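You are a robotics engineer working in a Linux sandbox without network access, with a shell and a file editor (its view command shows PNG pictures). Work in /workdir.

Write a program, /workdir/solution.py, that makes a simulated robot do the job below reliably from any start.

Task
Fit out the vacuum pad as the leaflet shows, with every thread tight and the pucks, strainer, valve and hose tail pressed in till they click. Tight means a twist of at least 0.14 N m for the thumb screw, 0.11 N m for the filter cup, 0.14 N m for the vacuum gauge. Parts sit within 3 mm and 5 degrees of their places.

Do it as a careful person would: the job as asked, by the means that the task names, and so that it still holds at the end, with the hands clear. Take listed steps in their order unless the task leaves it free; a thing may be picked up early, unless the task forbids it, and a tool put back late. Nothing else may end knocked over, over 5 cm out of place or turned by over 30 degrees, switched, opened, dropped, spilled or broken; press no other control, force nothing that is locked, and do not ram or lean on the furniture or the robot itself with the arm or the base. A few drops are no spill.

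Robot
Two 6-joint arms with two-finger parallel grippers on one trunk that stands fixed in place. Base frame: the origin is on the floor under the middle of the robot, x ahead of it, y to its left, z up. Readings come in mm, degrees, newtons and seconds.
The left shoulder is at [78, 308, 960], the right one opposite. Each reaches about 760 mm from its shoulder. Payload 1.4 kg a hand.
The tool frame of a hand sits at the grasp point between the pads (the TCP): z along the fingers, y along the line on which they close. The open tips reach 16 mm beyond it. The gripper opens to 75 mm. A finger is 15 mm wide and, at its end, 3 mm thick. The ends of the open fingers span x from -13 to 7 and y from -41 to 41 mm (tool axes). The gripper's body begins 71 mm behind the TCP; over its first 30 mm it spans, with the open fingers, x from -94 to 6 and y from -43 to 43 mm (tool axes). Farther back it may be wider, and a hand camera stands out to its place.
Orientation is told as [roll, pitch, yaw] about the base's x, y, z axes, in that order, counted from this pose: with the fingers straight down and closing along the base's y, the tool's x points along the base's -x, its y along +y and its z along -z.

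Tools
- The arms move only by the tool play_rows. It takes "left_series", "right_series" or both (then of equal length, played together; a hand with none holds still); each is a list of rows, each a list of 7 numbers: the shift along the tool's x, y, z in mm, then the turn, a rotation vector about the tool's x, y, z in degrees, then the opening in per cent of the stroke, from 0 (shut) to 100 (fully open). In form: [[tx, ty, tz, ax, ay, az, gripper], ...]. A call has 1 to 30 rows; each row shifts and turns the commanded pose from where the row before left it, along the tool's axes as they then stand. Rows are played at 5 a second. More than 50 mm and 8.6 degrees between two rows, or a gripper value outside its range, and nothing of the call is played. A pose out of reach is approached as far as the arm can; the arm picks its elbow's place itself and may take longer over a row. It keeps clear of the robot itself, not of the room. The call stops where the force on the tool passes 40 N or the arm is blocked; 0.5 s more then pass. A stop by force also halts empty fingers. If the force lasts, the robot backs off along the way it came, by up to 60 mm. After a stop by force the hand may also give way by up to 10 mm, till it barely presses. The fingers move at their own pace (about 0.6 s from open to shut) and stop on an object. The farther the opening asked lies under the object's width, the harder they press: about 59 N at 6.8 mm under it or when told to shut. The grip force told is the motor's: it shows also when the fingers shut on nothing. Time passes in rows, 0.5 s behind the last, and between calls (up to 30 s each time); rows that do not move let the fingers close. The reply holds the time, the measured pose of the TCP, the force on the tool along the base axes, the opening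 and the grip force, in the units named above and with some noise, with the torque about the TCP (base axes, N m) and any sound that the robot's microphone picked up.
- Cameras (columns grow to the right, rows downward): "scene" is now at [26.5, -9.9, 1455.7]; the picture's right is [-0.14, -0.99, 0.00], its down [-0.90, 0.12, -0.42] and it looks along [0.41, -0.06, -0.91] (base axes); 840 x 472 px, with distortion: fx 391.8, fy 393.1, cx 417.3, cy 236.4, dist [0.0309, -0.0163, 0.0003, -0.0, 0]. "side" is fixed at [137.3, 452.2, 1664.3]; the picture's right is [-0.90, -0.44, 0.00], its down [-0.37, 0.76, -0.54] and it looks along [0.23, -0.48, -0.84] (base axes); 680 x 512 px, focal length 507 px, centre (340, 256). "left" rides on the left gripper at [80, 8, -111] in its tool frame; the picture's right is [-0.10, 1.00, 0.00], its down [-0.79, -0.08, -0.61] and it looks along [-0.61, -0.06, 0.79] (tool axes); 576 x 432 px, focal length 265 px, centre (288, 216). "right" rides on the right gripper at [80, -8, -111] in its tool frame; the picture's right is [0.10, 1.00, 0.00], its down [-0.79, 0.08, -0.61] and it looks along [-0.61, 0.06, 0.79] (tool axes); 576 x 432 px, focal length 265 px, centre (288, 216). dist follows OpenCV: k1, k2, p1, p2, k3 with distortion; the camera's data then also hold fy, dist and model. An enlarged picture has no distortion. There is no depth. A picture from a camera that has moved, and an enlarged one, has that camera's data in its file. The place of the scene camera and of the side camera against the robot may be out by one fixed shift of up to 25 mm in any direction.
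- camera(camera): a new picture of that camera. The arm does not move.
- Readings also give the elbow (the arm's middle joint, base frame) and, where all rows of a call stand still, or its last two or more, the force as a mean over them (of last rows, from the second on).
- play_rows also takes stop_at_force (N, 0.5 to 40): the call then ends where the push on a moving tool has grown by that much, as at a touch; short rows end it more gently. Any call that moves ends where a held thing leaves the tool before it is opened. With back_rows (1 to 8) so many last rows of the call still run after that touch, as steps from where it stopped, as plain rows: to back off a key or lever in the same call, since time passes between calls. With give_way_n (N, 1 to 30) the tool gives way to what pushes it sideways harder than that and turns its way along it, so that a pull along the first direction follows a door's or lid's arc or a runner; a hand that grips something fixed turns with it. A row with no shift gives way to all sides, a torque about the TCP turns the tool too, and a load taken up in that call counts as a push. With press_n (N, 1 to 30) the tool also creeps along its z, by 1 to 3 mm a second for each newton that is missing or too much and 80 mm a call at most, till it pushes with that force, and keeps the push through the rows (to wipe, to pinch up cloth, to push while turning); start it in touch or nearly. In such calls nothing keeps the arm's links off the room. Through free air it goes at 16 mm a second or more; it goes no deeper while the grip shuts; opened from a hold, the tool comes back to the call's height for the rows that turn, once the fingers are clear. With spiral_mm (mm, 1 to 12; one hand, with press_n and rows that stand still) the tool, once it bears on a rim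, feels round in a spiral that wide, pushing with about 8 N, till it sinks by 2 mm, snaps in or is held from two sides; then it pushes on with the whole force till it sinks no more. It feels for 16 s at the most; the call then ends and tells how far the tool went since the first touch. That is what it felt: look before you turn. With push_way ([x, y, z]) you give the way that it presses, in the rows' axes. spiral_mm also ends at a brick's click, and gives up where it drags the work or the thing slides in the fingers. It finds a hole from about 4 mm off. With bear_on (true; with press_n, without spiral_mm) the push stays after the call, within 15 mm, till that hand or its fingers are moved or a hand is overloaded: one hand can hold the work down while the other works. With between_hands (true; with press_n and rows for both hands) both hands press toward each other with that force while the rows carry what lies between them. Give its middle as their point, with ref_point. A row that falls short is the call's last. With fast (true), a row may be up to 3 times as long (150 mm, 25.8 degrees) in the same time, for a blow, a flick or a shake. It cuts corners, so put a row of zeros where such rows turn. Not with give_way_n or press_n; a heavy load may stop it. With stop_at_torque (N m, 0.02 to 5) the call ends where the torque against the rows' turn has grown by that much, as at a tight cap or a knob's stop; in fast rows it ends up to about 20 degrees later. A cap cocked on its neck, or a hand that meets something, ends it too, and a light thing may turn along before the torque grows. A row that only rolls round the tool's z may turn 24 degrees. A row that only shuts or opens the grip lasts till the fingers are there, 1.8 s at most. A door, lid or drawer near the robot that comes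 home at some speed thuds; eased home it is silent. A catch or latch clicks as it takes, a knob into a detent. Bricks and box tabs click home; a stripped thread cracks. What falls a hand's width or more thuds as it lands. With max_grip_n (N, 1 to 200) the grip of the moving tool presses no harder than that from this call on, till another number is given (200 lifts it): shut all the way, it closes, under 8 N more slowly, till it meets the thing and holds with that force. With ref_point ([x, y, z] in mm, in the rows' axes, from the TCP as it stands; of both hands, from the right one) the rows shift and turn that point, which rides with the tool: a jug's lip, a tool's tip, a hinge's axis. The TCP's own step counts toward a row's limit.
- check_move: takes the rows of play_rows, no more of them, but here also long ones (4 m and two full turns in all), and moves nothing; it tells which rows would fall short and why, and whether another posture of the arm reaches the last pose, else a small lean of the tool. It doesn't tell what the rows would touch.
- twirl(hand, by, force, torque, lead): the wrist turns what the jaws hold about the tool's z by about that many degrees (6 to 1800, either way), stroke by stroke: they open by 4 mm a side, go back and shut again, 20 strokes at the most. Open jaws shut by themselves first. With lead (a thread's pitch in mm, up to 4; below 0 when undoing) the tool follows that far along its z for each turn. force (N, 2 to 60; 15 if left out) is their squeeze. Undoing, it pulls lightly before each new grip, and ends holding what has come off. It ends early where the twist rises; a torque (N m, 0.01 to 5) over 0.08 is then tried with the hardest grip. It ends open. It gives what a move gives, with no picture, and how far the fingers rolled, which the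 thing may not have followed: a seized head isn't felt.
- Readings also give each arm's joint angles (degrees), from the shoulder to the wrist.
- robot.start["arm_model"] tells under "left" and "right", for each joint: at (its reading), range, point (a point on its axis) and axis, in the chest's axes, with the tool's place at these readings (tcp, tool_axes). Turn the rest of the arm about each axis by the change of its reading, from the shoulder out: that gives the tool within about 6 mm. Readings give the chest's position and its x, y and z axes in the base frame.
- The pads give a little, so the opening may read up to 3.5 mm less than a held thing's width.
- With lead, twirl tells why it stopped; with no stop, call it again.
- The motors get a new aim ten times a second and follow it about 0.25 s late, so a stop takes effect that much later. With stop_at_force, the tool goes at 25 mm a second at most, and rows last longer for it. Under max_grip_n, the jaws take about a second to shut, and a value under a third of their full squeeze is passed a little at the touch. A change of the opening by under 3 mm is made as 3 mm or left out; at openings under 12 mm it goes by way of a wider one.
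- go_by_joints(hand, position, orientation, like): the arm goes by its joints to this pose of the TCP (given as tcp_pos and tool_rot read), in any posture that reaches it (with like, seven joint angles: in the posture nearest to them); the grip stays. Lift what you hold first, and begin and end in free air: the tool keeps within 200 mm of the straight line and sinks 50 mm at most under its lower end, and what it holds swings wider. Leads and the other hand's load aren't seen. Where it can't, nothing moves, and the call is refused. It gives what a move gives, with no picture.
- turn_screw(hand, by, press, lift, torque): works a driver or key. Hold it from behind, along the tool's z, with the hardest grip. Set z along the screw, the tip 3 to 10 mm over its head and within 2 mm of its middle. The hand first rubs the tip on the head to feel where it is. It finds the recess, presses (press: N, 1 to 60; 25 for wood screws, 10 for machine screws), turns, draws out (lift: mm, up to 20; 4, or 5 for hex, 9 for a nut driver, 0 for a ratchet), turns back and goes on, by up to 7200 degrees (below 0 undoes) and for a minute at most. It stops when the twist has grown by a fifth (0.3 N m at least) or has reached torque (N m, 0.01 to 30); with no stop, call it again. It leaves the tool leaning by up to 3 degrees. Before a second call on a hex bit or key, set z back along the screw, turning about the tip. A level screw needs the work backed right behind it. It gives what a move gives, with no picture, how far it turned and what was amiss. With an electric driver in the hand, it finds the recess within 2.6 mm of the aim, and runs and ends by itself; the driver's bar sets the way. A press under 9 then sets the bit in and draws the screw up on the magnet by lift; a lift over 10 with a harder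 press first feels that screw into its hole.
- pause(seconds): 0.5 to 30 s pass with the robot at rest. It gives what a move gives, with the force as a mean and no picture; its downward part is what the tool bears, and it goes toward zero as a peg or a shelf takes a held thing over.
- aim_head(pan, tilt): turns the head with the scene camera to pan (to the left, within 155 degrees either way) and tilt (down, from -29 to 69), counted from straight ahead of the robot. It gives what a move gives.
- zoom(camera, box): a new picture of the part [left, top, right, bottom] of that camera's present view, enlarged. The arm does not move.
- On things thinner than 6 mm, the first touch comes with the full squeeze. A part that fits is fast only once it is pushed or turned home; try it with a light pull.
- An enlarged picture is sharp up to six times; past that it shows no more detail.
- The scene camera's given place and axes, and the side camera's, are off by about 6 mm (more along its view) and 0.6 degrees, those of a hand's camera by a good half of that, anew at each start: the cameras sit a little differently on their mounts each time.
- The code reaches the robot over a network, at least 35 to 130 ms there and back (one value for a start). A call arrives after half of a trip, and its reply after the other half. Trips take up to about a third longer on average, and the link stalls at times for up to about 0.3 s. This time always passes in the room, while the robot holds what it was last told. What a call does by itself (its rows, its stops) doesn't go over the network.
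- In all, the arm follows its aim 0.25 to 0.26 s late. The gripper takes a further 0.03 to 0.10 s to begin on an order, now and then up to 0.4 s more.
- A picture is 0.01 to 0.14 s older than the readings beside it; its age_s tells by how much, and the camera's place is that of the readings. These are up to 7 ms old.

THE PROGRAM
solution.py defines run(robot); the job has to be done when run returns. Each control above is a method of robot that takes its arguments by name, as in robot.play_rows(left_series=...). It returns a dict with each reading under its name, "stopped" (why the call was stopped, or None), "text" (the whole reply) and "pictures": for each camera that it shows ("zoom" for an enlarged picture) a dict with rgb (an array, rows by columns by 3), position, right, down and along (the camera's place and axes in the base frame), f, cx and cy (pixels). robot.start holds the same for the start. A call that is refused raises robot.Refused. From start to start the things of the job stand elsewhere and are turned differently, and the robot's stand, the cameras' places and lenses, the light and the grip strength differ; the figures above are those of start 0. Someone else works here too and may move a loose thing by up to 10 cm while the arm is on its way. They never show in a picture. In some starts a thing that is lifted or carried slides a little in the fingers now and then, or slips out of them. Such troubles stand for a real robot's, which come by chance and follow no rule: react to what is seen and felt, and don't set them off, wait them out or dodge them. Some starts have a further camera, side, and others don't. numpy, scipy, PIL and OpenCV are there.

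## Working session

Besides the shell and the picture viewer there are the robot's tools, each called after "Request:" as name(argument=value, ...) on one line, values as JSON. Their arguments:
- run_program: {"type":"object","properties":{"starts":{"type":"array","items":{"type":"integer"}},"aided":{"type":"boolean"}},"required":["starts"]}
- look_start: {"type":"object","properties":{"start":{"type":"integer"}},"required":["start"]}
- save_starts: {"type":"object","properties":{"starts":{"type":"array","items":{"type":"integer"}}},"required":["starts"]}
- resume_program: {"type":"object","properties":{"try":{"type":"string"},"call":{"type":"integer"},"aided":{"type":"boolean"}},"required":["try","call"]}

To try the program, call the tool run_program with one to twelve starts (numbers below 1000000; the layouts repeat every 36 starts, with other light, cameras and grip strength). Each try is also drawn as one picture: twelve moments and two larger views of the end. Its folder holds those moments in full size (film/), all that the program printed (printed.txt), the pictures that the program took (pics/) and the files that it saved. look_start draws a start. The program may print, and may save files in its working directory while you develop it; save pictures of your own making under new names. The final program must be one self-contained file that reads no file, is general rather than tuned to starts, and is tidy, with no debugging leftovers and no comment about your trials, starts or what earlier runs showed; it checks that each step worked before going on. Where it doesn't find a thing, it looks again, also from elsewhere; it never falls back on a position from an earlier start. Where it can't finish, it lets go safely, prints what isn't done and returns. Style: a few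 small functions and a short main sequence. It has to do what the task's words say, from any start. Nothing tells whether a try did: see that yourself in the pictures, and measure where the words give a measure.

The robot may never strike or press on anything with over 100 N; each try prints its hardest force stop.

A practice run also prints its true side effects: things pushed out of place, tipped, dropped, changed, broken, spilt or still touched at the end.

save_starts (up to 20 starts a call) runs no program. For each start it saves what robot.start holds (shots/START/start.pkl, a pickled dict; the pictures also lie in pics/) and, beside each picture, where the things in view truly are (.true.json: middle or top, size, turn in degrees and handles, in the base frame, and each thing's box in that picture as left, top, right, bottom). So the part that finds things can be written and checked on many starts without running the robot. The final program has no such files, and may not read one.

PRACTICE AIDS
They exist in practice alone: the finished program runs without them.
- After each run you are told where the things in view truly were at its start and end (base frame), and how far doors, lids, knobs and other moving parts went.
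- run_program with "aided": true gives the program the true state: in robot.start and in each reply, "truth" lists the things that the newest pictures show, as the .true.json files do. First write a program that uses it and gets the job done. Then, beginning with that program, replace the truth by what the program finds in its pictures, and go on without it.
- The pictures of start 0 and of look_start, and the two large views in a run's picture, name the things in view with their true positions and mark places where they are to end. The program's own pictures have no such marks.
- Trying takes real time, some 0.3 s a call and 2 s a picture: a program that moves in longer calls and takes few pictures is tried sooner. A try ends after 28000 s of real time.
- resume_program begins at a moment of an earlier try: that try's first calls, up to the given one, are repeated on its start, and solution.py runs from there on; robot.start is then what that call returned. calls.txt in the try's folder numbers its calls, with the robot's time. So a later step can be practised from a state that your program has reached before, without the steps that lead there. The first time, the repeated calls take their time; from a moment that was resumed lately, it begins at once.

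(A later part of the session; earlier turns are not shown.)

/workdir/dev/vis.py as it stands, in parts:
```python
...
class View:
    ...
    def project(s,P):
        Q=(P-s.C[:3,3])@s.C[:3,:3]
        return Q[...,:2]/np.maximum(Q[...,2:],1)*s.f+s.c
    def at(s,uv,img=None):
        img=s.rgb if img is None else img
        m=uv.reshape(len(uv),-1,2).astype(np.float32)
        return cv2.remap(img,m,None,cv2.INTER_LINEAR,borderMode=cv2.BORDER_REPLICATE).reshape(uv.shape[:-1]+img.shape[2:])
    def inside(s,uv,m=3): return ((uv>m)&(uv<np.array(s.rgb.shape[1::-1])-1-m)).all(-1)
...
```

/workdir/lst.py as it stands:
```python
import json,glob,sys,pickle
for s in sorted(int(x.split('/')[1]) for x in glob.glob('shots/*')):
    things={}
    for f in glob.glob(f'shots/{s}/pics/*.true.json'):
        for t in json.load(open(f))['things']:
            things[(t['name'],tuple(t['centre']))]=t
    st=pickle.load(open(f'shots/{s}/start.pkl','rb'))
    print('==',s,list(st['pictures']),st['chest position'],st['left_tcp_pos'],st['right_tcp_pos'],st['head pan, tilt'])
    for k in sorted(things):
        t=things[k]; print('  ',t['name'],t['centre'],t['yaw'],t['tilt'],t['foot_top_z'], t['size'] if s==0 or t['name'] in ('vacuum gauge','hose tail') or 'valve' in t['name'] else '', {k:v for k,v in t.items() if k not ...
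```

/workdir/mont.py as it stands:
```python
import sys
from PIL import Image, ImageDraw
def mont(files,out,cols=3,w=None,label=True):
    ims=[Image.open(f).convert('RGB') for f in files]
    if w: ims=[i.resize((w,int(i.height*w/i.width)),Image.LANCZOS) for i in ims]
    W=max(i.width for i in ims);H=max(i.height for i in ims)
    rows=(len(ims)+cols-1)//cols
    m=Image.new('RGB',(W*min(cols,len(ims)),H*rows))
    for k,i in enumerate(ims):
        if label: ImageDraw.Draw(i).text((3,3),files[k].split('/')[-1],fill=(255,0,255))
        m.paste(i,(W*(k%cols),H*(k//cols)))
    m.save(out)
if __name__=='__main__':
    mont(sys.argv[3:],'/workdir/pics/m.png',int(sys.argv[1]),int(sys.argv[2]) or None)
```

Request:
run_program(starts=[0,1,2,3,4,5,6,7,8,9,10,11], aided=true)

```text
start 0: the program ran to its end; ended at 4 s after 10 calls; force stops 0; side effects: none; picture: runs/008_start0/film.png
truly, at the start (base frame, mm): vacuum pad middle [489.0, -85.0, 758.0], turned -89.0 degrees; long seal strip middle [510.0, 280.0, 764.0], turned -90.0 degrees; long seal strip middle [510.0, 236.0, 764.0], turned -90.0 degrees; short seal strip middle [510.0, 192.0, 764.0], turned -90.0 degrees; short seal strip middle [510.0, 148.0, 764.0], turned -90.0 degrees; wooden fence middle [510.0, 100.0, 770.0], turned 0.0 degrees; manifold block middle [566.0, -417.0, 778.0], turned -113.0 degrees; filter cartridge middle [479.0, -241.0, 752.0], turned -74.0 degrees; thumb screw middle [370.0, -400.0, 767.0], turned -90.0 degrees; thumb screw middle [351.0, -518.0, 748.0], turned -82.0 degrees; bronze strainer middle [353.0, -214.0, 748.0], turned -6.0 degrees; support puck middle [349.0, 369.0, 748.0], turned 54.0 degrees; support puck middle [370.0, 215.0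, 757.0], turned -90.0 degrees; support puck middle [328.0, 183.0, 748.0], turned 171.0 degrees; support puck middle [370.0, 115.0, 757.0], turned -90.0 degrees; filter cup middle [423.0, -342.0, 778.0], turned 87.0 degrees
truly, at the end (base frame, mm): vacuum pad middle [489.0, -85.0, 758.0], turned -89.0 degrees; long seal strip middle [510.0, 280.0, 764.0], turned -90.0 degrees; long seal strip middle [510.0, 236.0, 764.0], turned -90.0 degrees; short seal strip middle [510.0, 192.0, 764.0], turned -90.0 degrees; short seal strip middle [510.0, 148.0, 764.0], turned -90.0 degrees; wooden fence middle [510.0, 100.0, 770.0], turned 0.0 degrees; manifold block middle [566.0, -417.0, 778.0], turned -113.0 degrees; filter cartridge middle [479.0, -241.0, 752.0], turned -74.0 degrees; thumb screw middle [370.0, -400.0, 767.0], turned -90.0 degrees; thumb screw middle [351.0, -518.0, 748.0], turned -82.0 degrees; bronze strainer middle [353.0, -214.0, 748.0], turned -6.0 degrees; support puck middle [349.0, 369.0, 748.0], turned 54.0 degrees; support puck middle [370.0, 215.0, 757.0], turned -90.0 degrees; support puck middle [328.0, 183.0, 748.0], turned 171.0 degrees; support puck middle [370.0, 115.0, 757.0], turned -90.0 degrees; filter cup middle [423.0, -342.0, 778.0], turned 87.0 degrees

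start 1: the program ran to its end; ended at 5 s after 10 calls; force stops 0; side effects: none; picture: runs/008_start1/film.png
truly, at the start (base frame, mm): vacuum pad middle [530.0, 110.0, 758.0], turned -90.0 degrees; long seal strip middle [560.0, 480.0, 764.0], turned -90.0 degrees; long seal strip middle [560.0, 436.0, 764.0], turned -90.0 degrees; short seal strip middle [503.0, 408.0, 764.0], turned -94.0 degrees; short seal strip middle [428.0, 266.0, 746.0], turned 92.0 degrees; wooden fence middle [560.0, 300.0, 770.0], turned 0.0 degrees; manifold block middle [560.0, -211.0, 778.0], turned -90.0 degrees; filter cartridge middle [453.0, -142.0, 770.0], turned 97.0 degrees; thumb screw middle [420.0, -200.0, 767.0], turned -90.0 degrees; thumb screw middle [505.0, -321.0, 748.0], turned -82.0 degrees; bronze strainer middle [420.0, -145.0, 758.0], turned -90.0 degrees; support puck middle [397.0, 529.0, 748.0], turned -126.0 degrees; support puck middle [420.0, 465.0, 757.0], turned -179.0 degrees; support puck middle [353.0, 455.0, 748.0], turned 41.0 degrees; support puck middle [569.0, 533.0, 748.0], turned 101.0 degrees; filter cup middle [542.0, -112.0, 778.0], turned 75.0 degrees
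truly, at the end (base frame, mm): vacuum pad middle [530.0, 110.0, 758.0], turned -90.0 degrees; long seal strip middle [560.0, 480.0, 764.0], turned -90.0 degrees; long seal strip middle [560.0, 436.0, 764.0], turned -90.0 degrees; short seal strip middle [503.0, 408.0, 764.0], turned -94.0 degrees; short seal strip middle [428.0, 266.0, 746.0], turned 92.0 degrees; wooden fence middle [560.0, 300.0, 770.0], turned 0.0 degrees; manifold block middle [560.0, -211.0, 778.0], turned -90.0 degrees; filter cartridge middle [453.0, -142.0, 770.0], turned 97.0 degrees; thumb screw middle [420.0, -200.0, 767.0], turned -90.0 degrees; thumb screw middle [505.0, -321.0, 748.0], turned -82.0 degrees; bronze strainer middle [420.0, -145.0, 758.0], turned -90.0 degrees; support puck middle [397.0, 529.0, 748.0], turned -126.0 degrees; support puck middle [420.0, 465.0, 757.0], turned -179.0 degrees; support puck middle [353.0, 455.0, 748.0], turned 41.0 degrees; support puck middle [569.0, 533.0, 748.0], turned 101.0 degrees; filter cup middle [542.0, -112.0, 778.0], turned 75.0 degrees

start 2: the program ran to its end; ended at 5 s after 10 calls; force stops 0; side effects: none; picture: runs/008_start2/film.png
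truly, at the start (base frame, mm): vacuum pad middle [471.0, -39.0, 758.0], turned -87.0 degrees; long seal strip middle [501.0, 367.0, 757.0], turned 104.0 degrees; long seal strip middle [493.0, 285.0, 764.0], turned 93.0 degrees; short seal strip middle [427.0, 195.0, 764.0], turned -1.0 degrees; short seal strip middle [510.0, 198.0, 764.0], turned -90.0 degrees; wooden fence middle [296.0, 325.0, 764.0], turned 83.0 degrees; manifold block middle [501.0, -380.0, 778.0], turned -180.0 degrees; filter cartridge middle [479.0, -223.0, 770.0], turned 38.0 degrees; thumb screw middle [370.0, -350.0, 767.0], turned -90.0 degrees; thumb screw middle [397.0, -480.0, 748.0], turned -106.0 degrees; bronze strainer middle [370.0, -295.0, 758.0], turned -90.0 degrees; support puck middle [383.0, 358.0, 757.0], turned 120.0 degrees; support puck middle [389.0, 417.0, 748.0], turned -27.0 degrees; support puck middle [328.0, 168.0, 748.0], turned -97.0 degrees; support puck middle [370.0, 165.0, 757.0], turned -90.0 degrees; filter cup middle [522.0, -240.0, 778.0], turned -90.0 degrees
truly, at the end (base frame, mm): vacuum pad middle [471.0, -39.0, 758.0], turned -87.0 degrees; long seal strip middle [501.0, 367.0, 757.0], turned 104.0 degrees; long seal strip middle [493.0, 285.0, 764.0], turned 93.0 degrees; short seal strip middle [427.0, 195.0, 764.0], turned -1.0 degrees; short seal strip middle [510.0, 198.0, 764.0], turned -90.0 degrees; wooden fence middle [296.0, 325.0, 764.0], turned 83.0 degrees; manifold block middle [501.0, -380.0, 778.0], turned -180.0 degrees; filter cartridge middle [479.0, -223.0, 770.0], turned 38.0 degrees; thumb screw middle [370.0, -350.0, 767.0], turned -90.0 degrees; thumb screw middle [397.0, -480.0, 748.0], turned -106.0 degrees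; bronze strainer middle [370.0, -295.0, 758.0], turned -90.0 degrees; support puck middle [383.0, 358.0, 757.0], turned 120.0 degrees; support puck middle [389.0, 417.0, 748.0], turned -27.0 degrees; support puck middle [328.0, 168.0, 748.0], turned -97.0 degrees; support puck middle [370.0, 165.0, 757.0], turned -90.0 degrees; filter cup middle [522.0, -240.0, 778.0], turned -90.0 degrees

start 3: the program ran to its end; ended at 4 s after 10 calls; force stops 0; side effects: none; picture: runs/008_start3/film.png
truly, at the start (base frame, mm): vacuum pad middle [530.0, -40.0, 758.0], turned -90.0 degrees; long seal strip middle [525.0, 346.0, 764.0], turned 77.0 degrees; long seal strip middle [560.0, 286.0, 764.0], turned -90.0 degrees; short seal strip middle [407.0, 143.0, 764.0], turned -114.0 degrees; short seal strip middle [560.0, 198.0, 764.0], turned -90.0 degrees; wooden fence middle [560.0, 150.0, 770.0], turned 0.0 degrees; manifold block middle [628.0, -371.0, 778.0], turned 178.0 degrees; filter cartridge middle [410.0, -192.0, 749.0], turned 0.0 degrees; thumb screw middle [420.0, -350.0, 767.0], turned -90.0 degrees; thumb screw middle [483.0, -472.0, 748.0], turned -58.0 degrees; bronze strainer middle [420.0, -295.0, 758.0], turned -90.0 degrees; support puck middle [348.0, 323.0, 748.0], turned -120.0 degrees; support puck middle [444.0, 398.0, 748.0], turned 166.0 degrees; support puck middle [420.0, 215.0, 757.0], turned -90.0 degrees; support puck middle [378.0, 260.0, 748.0], turned -24.0 degrees; filter cup middle [538.0, -213.0, 778.0], turned 31.0 degrees
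truly, at the end (base frame, mm): vacuum pad middle [530.0, -40.0, 758.0], turned -90.0 degrees; long seal strip middle [525.0, 346.0, 764.0], turned 77.0 degrees; long seal strip middle [560.0, 286.0, 764.0], turned -90.0 degrees; short seal strip middle [407.0, 143.0, 764.0], turned -114.0 degrees; short seal strip middle [560.0, 198.0, 764.0], turned -90.0 degrees; wooden fence middle [560.0, 150.0, 770.0], turned 0.0 degrees; manifold block middle [628.0, -371.0, 778.0], turned 178.0 degrees; filter cartridge middle [410.0, -192.0, 749.0], turned 0.0 degrees; thumb screw middle [420.0, -350.0, 767.0], turned -90.0 degrees; thumb screw middle [483.0, -472.0, 748.0], turned -58.0 degrees; bronze strainer middle [420.0, -295.0, 758.0], turned -90.0 degrees; support puck middle [348.0, 323.0, 748.0], turned -120.0 degrees; support puck middle [444.0, 398.0, 748.0], turned 166.0 degrees; support puck middle [420.0, 215.0, 757.0], turned -90.0 degrees; support puck middle [378.0, 260.0, 748.0], turned -24.0 degrees; filter cup middle [538.0, -213.0, 778.0], turned 31.0 degrees

start 4: the program ran to its end; ended at 6 s after 10 calls; force stops 0; side effects: none; picture: runs/008_start4/film.png
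truly, at the start (base frame, mm): vacuum pad middle [430.0, -90.0, 758.0], turned -90.0 degrees; long seal strip middle [460.0, 280.0, 764.0], turned -90.0 degrees; long seal strip middle [430.0, 240.0, 764.0], turned 93.0 degrees; short seal strip middle [276.0, 302.0, 760.0], turned -130.0 degrees; short seal strip middle [473.0, 169.0, 764.0], turned 59.0 degrees; wooden fence middle [460.0, 100.0, 770.0], turned 0.0 degrees; manifold block middle [481.0, -510.0, 774.0], turned 3.0 degrees; filter cartridge middle [356.0, -343.0, 770.0], turned -14.0 degrees; thumb screw middle [320.0, -400.0, 767.0], turned -90.0 degrees; thumb screw middle [371.0, -507.0, 748.0], turned -179.0 degrees; bronze strainer middle [320.0, -345.0, 758.0], turned -90.0 degrees; support puck middle [392.0, 320.0, 747.0], turned 7.0 degrees; support puck middle [351.0, 365.0, 748.0], turned 92.0 degrees; support puck middle [279.0, 82.0, 748.0], turned -51.0 degrees; support puck middle [320.0, 115.0, 757.0], turned -90.0 degrees; filter cup middle [448.0, -327.0, 778.0], turned 145.0 degrees
truly, at the end (base frame, mm): vacuum pad middle [430.0, -90.0, 758.0], turned -90.0 degrees; long seal strip middle [460.0, 280.0, 764.0], turned -90.0 degrees; long seal strip middle [430.0, 240.0, 764.0], turned 93.0 degrees; short seal strip middle [276.0, 302.0, 760.0], turned -130.0 degrees; short seal strip middle [473.0, 169.0, 764.0], turned 59.0 degrees; wooden fence middle [460.0, 100.0, 770.0], turned 0.0 degrees; manifold block middle [481.0, -510.0, 774.0], turned 3.0 degrees; filter cartridge middle [356.0, -343.0, 770.0], turned -14.0 degrees; thumb screw middle [320.0, -400.0, 767.0], turned -90.0 degrees; thumb screw middle [371.0, -507.0, 748.0], turned -179.0 degrees; bronze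 strainer middle [320.0, -345.0, 758.0], turned -90.0 degrees; support puck middle [392.0, 320.0, 747.0], turned 7.0 degrees; support puck middle [351.0, 365.0, 748.0], turned 92.0 degrees; support puck middle [279.0, 82.0, 748.0], turned -51.0 degrees; support puck middle [320.0, 115.0, 757.0], turned -90.0 degrees; filter cup middle [448.0, -327.0, 778.0], turned 145.0 degrees

start 5: the program ran to its end; ended at 4 s after 10 calls; force stops 0; side effects: none; picture: runs/008_start5/film.png
truly, at the start (base frame, mm): vacuum pad middle [430.0, 10.0, 758.0], turned -90.0 degrees; long seal strip middle [460.0, 380.0, 764.0], turned -90.0 degrees; long seal strip middle [460.0, 336.0, 764.0], turned -90.0 degrees; short seal strip middle [460.0, 292.0, 764.0], turned -90.0 degrees; short seal strip middle [460.0, 248.0, 764.0], turned -90.0 degrees; wooden fence middle [460.0, 200.0, 770.0], turned 0.0 degrees; manifold block middle [532.0, -321.0, 778.0], turned -169.0 degrees; filter cartridge middle [447.0, -249.0, 770.0], turned 173.0 degrees; thumb screw middle [320.0, -300.0, 767.0], turned -90.0 degrees; thumb screw middle [294.0, -446.0, 748.0], turned -73.0 degrees; bronze strainer middle [320.0, -245.0, 758.0], turned -90.0 degrees; support puck middle [300.0, 462.0, 748.0], turned -35.0 degrees; support puck middle [366.0, 456.0, 748.0], turned -148.0 degrees; support puck middle [270.0, 206.0, 748.0], turned 148.0 degrees; support puck middle [320.0, 215.0, 757.0], turned -90.0 degrees; filter cup middle [466.0, -163.0, 778.0], turned -81.0 degrees
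truly, at the end (base frame, mm): vacuum pad middle [430.0, 10.0, 758.0], turned -90.0 degrees; long seal strip middle [460.0, 380.0, 764.0], turned -90.0 degrees; long seal strip middle [460.0, 336.0, 764.0], turned -90.0 degrees; short seal strip middle [460.0, 292.0, 764.0], turned -90.0 degrees; short seal strip middle [460.0, 248.0, 764.0], turned -90.0 degrees; wooden fence middle [460.0, 200.0, 770.0], turned 0.0 degrees; manifold block middle [532.0, -321.0, 778.0], turned -169.0 degrees; filter cartridge middle [447.0, -249.0, 770.0], turned 173.0 degrees; thumb screw middle [320.0, -300.0, 767.0], turned -90.0 degrees; thumb screw middle [294.0, -446.0, 748.0], turned -73.0 degrees; bronze strainer middle [320.0, -245.0, 758.0], turned -90.0 degrees; support puck middle [300.0, 462.0, 748.0], turned -35.0 degrees; support puck middle [366.0, 456.0, 748.0], turned -148.0 degrees; support puck middle [270.0, 206.0, 748.0], turned 148.0 degrees; support puck middle [320.0, 215.0, 757.0], turned -90.0 degrees; filter cup middle [466.0, -163.0, 778.0], turned -81.0 degrees

start 6: the program ran to its end; ended at 4 s after 10 calls; force stops 0; side effects: none; picture: runs/008_start6/film.png
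truly, at the start (base frame, mm): vacuum pad middle [521.0, -84.0, 758.0], turned -89.0 degrees; long seal strip middle [574.0, 140.0, 764.0], turned 84.0 degrees; long seal strip middle [560.0, 236.0, 764.0], turned -90.0 degrees; short seal strip middle [560.0, 192.0, 764.0], turned -90.0 degrees; short seal strip middle [383.0, 326.0, 746.0], turned -60.0 degrees; wooden fence middle [560.0, 100.0, 770.0], turned 0.0 degrees; manifold block middle [592.0, -422.0, 778.0], turned 98.0 degrees; filter cartridge middle [500.0, -237.0, 749.0], turned 2.0 degrees; thumb screw middle [415.0, -395.0, 767.0], turned -89.0 degrees; thumb screw middle [428.0, -526.0, 748.0], turned 67.0 degrees; bronze strainer middle [414.0, -340.0, 758.0], turned -89.0 degrees; support puck middle [482.0, 354.0, 748.0], turned -149.0 degrees; support puck middle [420.0, 215.0, 757.0], turned -90.0 degrees; support puck middle [420.0, 165.0, 757.0], turned -90.0 degrees; support puck middle [377.0, 185.0, 748.0], turned 21.0 degrees; filter cup middle [566.0, -283.0, 778.0], turned -89.0 degrees
truly, at the end (base frame, mm): vacuum pad middle [521.0, -84.0, 758.0], turned -89.0 degrees; long seal strip middle [574.0, 140.0, 764.0], turned 84.0 degrees; long seal strip middle [560.0, 236.0, 764.0], turned -90.0 degrees; short seal strip middle [560.0, 192.0, 764.0], turned -90.0 degrees; short seal strip middle [383.0, 326.0, 746.0], turned -60.0 degrees; wooden fence middle [560.0, 100.0, 770.0], turned 0.0 degrees; manifold block middle [592.0, -422.0, 778.0], turned 98.0 degrees; filter cartridge middle [500.0, -237.0, 749.0], turned 2.0 degrees; thumb screw middle [415.0, -395.0, 767.0], turned -89.0 degrees; thumb screw middle [428.0, -526.0, 748.0], turned 67.0 degrees; bronze strainer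 middle [414.0, -340.0, 758.0], turned -89.0 degrees; support puck middle [482.0, 354.0, 748.0], turned -149.0 degrees; support puck middle [420.0, 215.0, 757.0], turned -90.0 degrees; support puck middle [420.0, 165.0, 757.0], turned -90.0 degrees; support puck middle [377.0, 185.0, 748.0], turned 21.0 degrees; filter cup middle [566.0, -283.0, 778.0], turned -89.0 degrees

start 7: the program ran to its end; ended at 5 s after 10 calls; force stops 0; side effects: none; picture: runs/008_start7/film.png
truly, at the start (base frame, mm): vacuum pad middle [461.0, -81.0, 758.0], turned -92.0 degrees; long seal strip middle [278.0, 178.0, 746.0], turned -178.0 degrees; long seal strip middle [454.0, 299.0, 764.0], turned -105.0 degrees; short seal strip middle [460.0, 192.0, 764.0], turned -90.0 degrees; short seal strip middle [460.0, 148.0, 764.0], turned -90.0 degrees; wooden fence middle [460.0, 100.0, 770.0], turned 0.0 degrees; manifold block middle [460.0, -411.0, 778.0], turned -90.0 degrees; filter cartridge middle [378.0, -333.0, 770.0], turned -167.0 degrees; thumb screw middle [464.0, -502.0, 748.0], turned -51.0 degrees; thumb screw middle [274.0, -450.0, 748.0], turned -133.0 degrees; bronze strainer middle [320.0, -345.0, 758.0], turned -90.0 degrees; support puck middle [294.0, 353.0, 748.0], turned 150.0 degrees; support puck middle [339.0, 339.0, 748.0], turned -33.0 degrees; support puck middle [320.0, 165.0, 757.0], turned -90.0 degrees; support puck middle [320.0, 115.0, 757.0], turned -90.0 degrees; filter cup middle [459.0, -325.0, 778.0], turned 38.0 degrees
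truly, at the end (base frame, mm): vacuum pad middle [461.0, -81.0, 758.0], turned -92.0 degrees; long seal strip middle [278.0, 178.0, 746.0], turned -178.0 degrees; long seal strip middle [454.0, 299.0, 764.0], turned -105.0 degrees; short seal strip middle [460.0, 192.0, 764.0], turned -90.0 degrees; short seal strip middle [460.0, 148.0, 764.0], turned -90.0 degrees; wooden fence middle [460.0, 100.0, 770.0], turned 0.0 degrees; manifold block middle [460.0, -411.0, 778.0], turned -90.0 degrees; filter cartridge middle [378.0, -333.0, 770.0], turned -167.0 degrees; thumb screw middle [464.0, -502.0, 748.0], turned -51.0 degrees; thumb screw middle [274.0, -450.0, 748.0], turned -133.0 degrees; bronze strainer middle [320.0, -345.0, 758.0], turned -90.0 degrees; support puck middle [294.0, 353.0, 748.0], turned 150.0 degrees; support puck middle [339.0, 339.0, 748.0], turned -33.0 degrees; support puck middle [320.0, 165.0, 757.0], turned -90.0 degrees; support puck middle [320.0, 115.0, 757.0], turned -90.0 degrees; filter cup middle [459.0, -325.0, 778.0], turned 38.0 degrees

start 8: the program ran to its end; ended at 5 s after 10 calls; force stops 0; side effects: none; picture: runs/008_start8/film.png
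truly, at the start (base frame, mm): vacuum pad middle [430.0, -90.0, 758.0], turned -90.0 degrees; long seal strip middle [429.0, 278.0, 764.0], turned -91.0 degrees; long seal strip middle [460.0, 236.0, 764.0], turned -90.0 degrees; short seal strip middle [460.0, 192.0, 764.0], turned -90.0 degrees; short seal strip middle [460.0, 148.0, 764.0], turned -90.0 degrees; wooden fence middle [460.0, 100.0, 770.0], turned 0.0 degrees; manifold block middle [509.0, -434.0, 778.0], turned -122.0 degrees; filter cartridge middle [382.0, -326.0, 770.0], turned -160.0 degrees; thumb screw middle [320.0, -400.0, 767.0], turned -90.0 degrees; thumb screw middle [320.0, -455.0, 767.0], turned -90.0 degrees; bronze strainer middle [320.0, -345.0, 758.0], turned -90.0 degrees; support puck middle [351.0, 319.0, 748.0], turned -167.0 degrees; support puck middle [398.0, 368.0, 748.0], turned -178.0 degrees; support puck middle [276.0, 77.0, 750.0], turned 90.0 degrees; support puck middle [253.0, 189.0, 748.0], turned 16.0 degrees; filter cup middle [428.0, -261.0, 778.0], turned 77.0 degrees
truly, at the end (base frame, mm): vacuum pad middle [430.0, -90.0, 758.0], turned -90.0 degrees; long seal strip middle [429.0, 278.0, 764.0], turned -91.0 degrees; long seal strip middle [460.0, 236.0, 764.0], turned -90.0 degrees; short seal strip middle [460.0, 192.0, 764.0], turned -90.0 degrees; short seal strip middle [460.0, 148.0, 764.0], turned -90.0 degrees; wooden fence middle [460.0, 100.0, 770.0], turned 0.0 degrees; manifold block middle [509.0, -434.0, 778.0], turned -122.0 degrees; filter cartridge middle [382.0, -326.0, 770.0], turned -160.0 degrees; thumb screw middle [320.0, -400.0, 767.0], turned -90.0 degrees; thumb screw middle [320.0, -455.0, 767.0], turned -90.0 degrees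; bronze strainer middle [320.0, -345.0, 758.0], turned -90.0 degrees; support puck middle [351.0, 319.0, 748.0], turned -167.0 degrees; support puck middle [398.0, 368.0, 748.0], turned -178.0 degrees; support puck middle [276.0, 77.0, 750.0], turned 90.0 degrees; support puck middle [253.0, 189.0, 748.0], turned 16.0 degrees; filter cup middle [428.0, -261.0, 778.0], turned 77.0 degrees

start 9: the program ran to its end; ended at 6 s after 10 calls; force stops 0; side effects: none; picture: runs/008_start9/film.png
truly, at the start (base frame, mm): vacuum pad middle [380.0, -40.0, 758.0], turned -90.0 degrees; long seal strip middle [410.0, 330.0, 764.0], turned -90.0 degrees; long seal strip middle [410.0, 286.0, 764.0], turned -90.0 degrees; short seal strip middle [260.0, 250.0, 764.0], turned -110.0 degrees; short seal strip middle [410.0, 198.0, 764.0], turned -90.0 degrees; wooden fence middle [410.0, 150.0, 770.0], turned 0.0 degrees; manifold block middle [411.0, -441.0, 778.0], turned 19.0 degrees; filter cartridge middle [321.0, -208.0, 770.0], turned -96.0 degrees; thumb screw middle [270.0, -350.0, 767.0], turned -90.0 degrees; thumb screw middle [256.0, -481.0, 748.0], turned -94.0 degrees; bronze strainer middle [270.0, -295.0, 758.0], turned -90.0 degrees; support puck middle [233.0, 350.0, 747.0], turned 32.0 degrees; support puck middle [311.0, 399.0, 748.0], turned -18.0 degrees; support puck middle [251.0, 121.0, 757.0], turned -77.0 degrees; support puck middle [270.0, 165.0, 757.0], turned -90.0 degrees; filter cup middle [207.0, -214.0, 758.0], turned 57.0 degrees
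truly, at the end (base frame, mm): vacuum pad middle [380.0, -40.0, 758.0], turned -90.0 degrees; long seal strip middle [410.0, 330.0, 764.0], turned -90.0 degrees; long seal strip middle [410.0, 286.0, 764.0], turned -90.0 degrees; short seal strip middle [260.0, 250.0, 764.0], turned -110.0 degrees; short seal strip middle [410.0, 198.0, 764.0], turned -90.0 degrees; wooden fence middle [410.0, 150.0, 770.0], turned 0.0 degrees; manifold block middle [411.0, -441.0, 778.0], turned 19.0 degrees; filter cartridge middle [321.0, -208.0, 770.0], turned -96.0 degrees; thumb screw middle [270.0, -350.0, 767.0], turned -90.0 degrees; thumb screw middle [256.0, -481.0, 748.0], turned -94.0 degrees; bronze strainer middle [270.0, -295.0, 758.0], turned -90.0 degrees; support puck middle [233.0, 350.0, 747.0], turned 32.0 degrees; support puck middle [311.0, 399.0, 748.0], turned -18.0 degrees; support puck middle [251.0, 121.0, 757.0], turned -77.0 degrees; support puck middle [270.0, 165.0, 757.0], turned -90.0 degrees; filter cup middle [207.0, -214.0, 758.0], turned 57.0 degrees

start 10: the program ran to its end; ended at 4 s after 10 calls; force stops 0; side effects: none; picture: runs/008_start10/film.png
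truly, at the start (base frame, mm): vacuum pad middle [553.0, -81.0, 758.0], turned 176.0 degrees; long seal strip middle [560.0, 280.0, 764.0], turned -90.0 degrees; long seal strip middle [540.0, 318.0, 746.0], turned 88.0 degrees; short seal strip middle [560.0, 192.0, 764.0], turned -90.0 degrees; short seal strip middle [560.0, 148.0, 764.0], turned -90.0 degrees; wooden fence middle [560.0, 100.0, 770.0], turned 0.0 degrees; manifold block middle [581.0, -496.0, 776.0], turned 57.0 degrees; filter cartridge middle [573.0, -343.0, 770.0], turned -116.0 degrees; thumb screw middle [420.0, -400.0, 767.0], turned -90.0 degrees; thumb screw middle [418.0, -508.0, 748.0], turned -175.0 degrees; bronze strainer middle [421.0, -216.0, 748.0], turned -49.0 degrees; support puck middle [498.0, 355.0, 748.0], turned 132.0 degrees; support puck middle [416.0, 351.0, 748.0], turned -141.0 degrees; support puck middle [379.0, 195.0, 750.0], turned 109.0 degrees; support puck middle [354.0, 87.0, 748.0], turned 156.0 degrees; filter cup middle [557.0, -292.0, 778.0], turned 10.0 degrees
truly, at the end (base frame, mm): vacuum pad middle [553.0, -81.0, 758.0], turned 176.0 degrees; long seal strip middle [560.0, 280.0, 764.0], turned -90.0 degrees; long seal strip middle [540.0, 318.0, 746.0], turned 88.0 degrees; short seal strip middle [560.0, 192.0, 764.0], turned -90.0 degrees; short seal strip middle [560.0, 148.0, 764.0], turned -90.0 degrees; wooden fence middle [560.0, 100.0, 770.0], turned 0.0 degrees; manifold block middle [581.0, -496.0, 776.0], turned 57.0 degrees; filter cartridge middle [573.0, -343.0, 770.0], turned -116.0 degrees; thumb screw middle [420.0, -400.0, 767.0], turned -90.0 degrees; thumb screw middle [418.0, -508.0, 748.0], turned -175.0 degrees;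 bronze strainer middle [421.0, -216.0, 748.0], turned -49.0 degrees; support puck middle [498.0, 355.0, 748.0], turned 132.0 degrees; support puck middle [416.0, 351.0, 748.0], turned -141.0 degrees; support puck middle [379.0, 195.0, 750.0], turned 109.0 degrees; support puck middle [354.0, 87.0, 748.0], turned 156.0 degrees; filter cup middle [557.0, -292.0, 778.0], turned 10.0 degrees

start 11: the program ran to its end; ended at 3 s after 10 calls; force stops 0; side effects: none; picture: runs/008_start11/film.png
truly, at the start (base frame, mm): vacuum pad middle [485.0, -3.0, 758.0], turned -90.0 degrees; long seal strip middle [510.0, 380.0, 764.0], turned -90.0 degrees; long seal strip middle [510.0, 336.0, 764.0], turned -90.0 degrees; short seal strip middle [510.0, 292.0, 764.0], turned -90.0 degrees; short seal strip middle [510.0, 248.0, 764.0], turned -90.0 degrees; wooden fence middle [510.0, 200.0, 770.0], turned 0.0 degrees; manifold block middle [568.0, -330.0, 778.0], turned -156.0 degrees; filter cartridge middle [435.0, -251.0, 770.0], turned 63.0 degrees; thumb screw middle [370.0, -300.0, 767.0], turned -90.0 degrees; thumb screw middle [325.0, -366.0, 748.0], turned -128.0 degrees; bronze strainer middle [370.0, -245.0, 758.0], turned -90.0 degrees; support puck middle [313.0, 373.0, 748.0], turned 84.0 degrees; support puck middle [376.0, 448.0, 748.0], turned 168.0 degrees; support puck middle [370.0, 265.0, 757.0], turned -90.0 degrees; support puck middle [406.0, 167.0, 747.0], turned 173.0 degrees; filter cup middle [522.0, -190.0, 778.0], turned -90.0 degrees
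truly, at the end (base frame, mm): vacuum pad middle [485.0, -3.0, 758.0], turned -90.0 degrees; long seal strip middle [510.0, 380.0, 764.0], turned -90.0 degrees; long seal strip middle [510.0, 336.0, 764.0], turned -90.0 degrees; short seal strip middle [510.0, 292.0, 764.0], turned -90.0 degrees; short seal strip middle [510.0, 248.0, 764.0], turned -90.0 degrees; wooden fence middle [510.0, 200.0, 770.0], turned 0.0 degrees; manifold block middle [568.0, -330.0, 778.0], turned -156.0 degrees; filter cartridge middle [435.0, -251.0, 770.0], turned 63.0 degrees; thumb screw middle [370.0, -300.0, 767.0], turned -90.0 degrees; thumb screw middle [325.0, -366.0, 748.0], turned -128.0 degrees; bronze strainer middle [370.0, -245.0, 758.0], turned -90.0 degrees; support puck middle [313.0, 373.0, 748.0], turned 84.0 degrees; support puck middle [376.0, 448.0, 748.0], turned 168.0 degrees; support puck middle [370.0, 265.0, 757.0], turned -90.0 degrees; support puck middle [406.0, 167.0, 747.0], turned 173.0 degrees; filter cup middle [522.0, -190.0, 778.0], turned -90.0 degrees
```

```bash
cd /workdir
cd dev; cat > t10.py <<'E'
import pickle,sys
from vis import *
def mosaic(s):
    st,log=pickle.load(open(f'../runs/008_start{s}/log.pkl','rb'))
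    pad=np.array([t['centre'] for t in st['truth'] if t['name']=='vacuum pad'][0])
    Y,X=np.meshgrid(np.arange(520,-560,-1/1.5),np.arange(210,-250,-1/1.5)); P=np.stack([X+pad[0],Y+pad[1],0*X+758],-1)
    im=np.zeros(X.shape+(3,),np.uint8)
    for n,k,r in log:
        if n=='zoom':
            v=View(r['pictures']['zoom']); u=v.project(P); m=v.inside(u,0); im[m]=v.at(u,r['pictures']['zoom']['rgb'])[m]
    return im
for k in range(4):
    cv2.imwrite(f'../pics/mos{k}.png',np.vstack([mosaic(s)[20:-60] for s in range(3*k,3*k+3)])[...,::-1])
E
python3 t10.py
```

```text
(no output)
```

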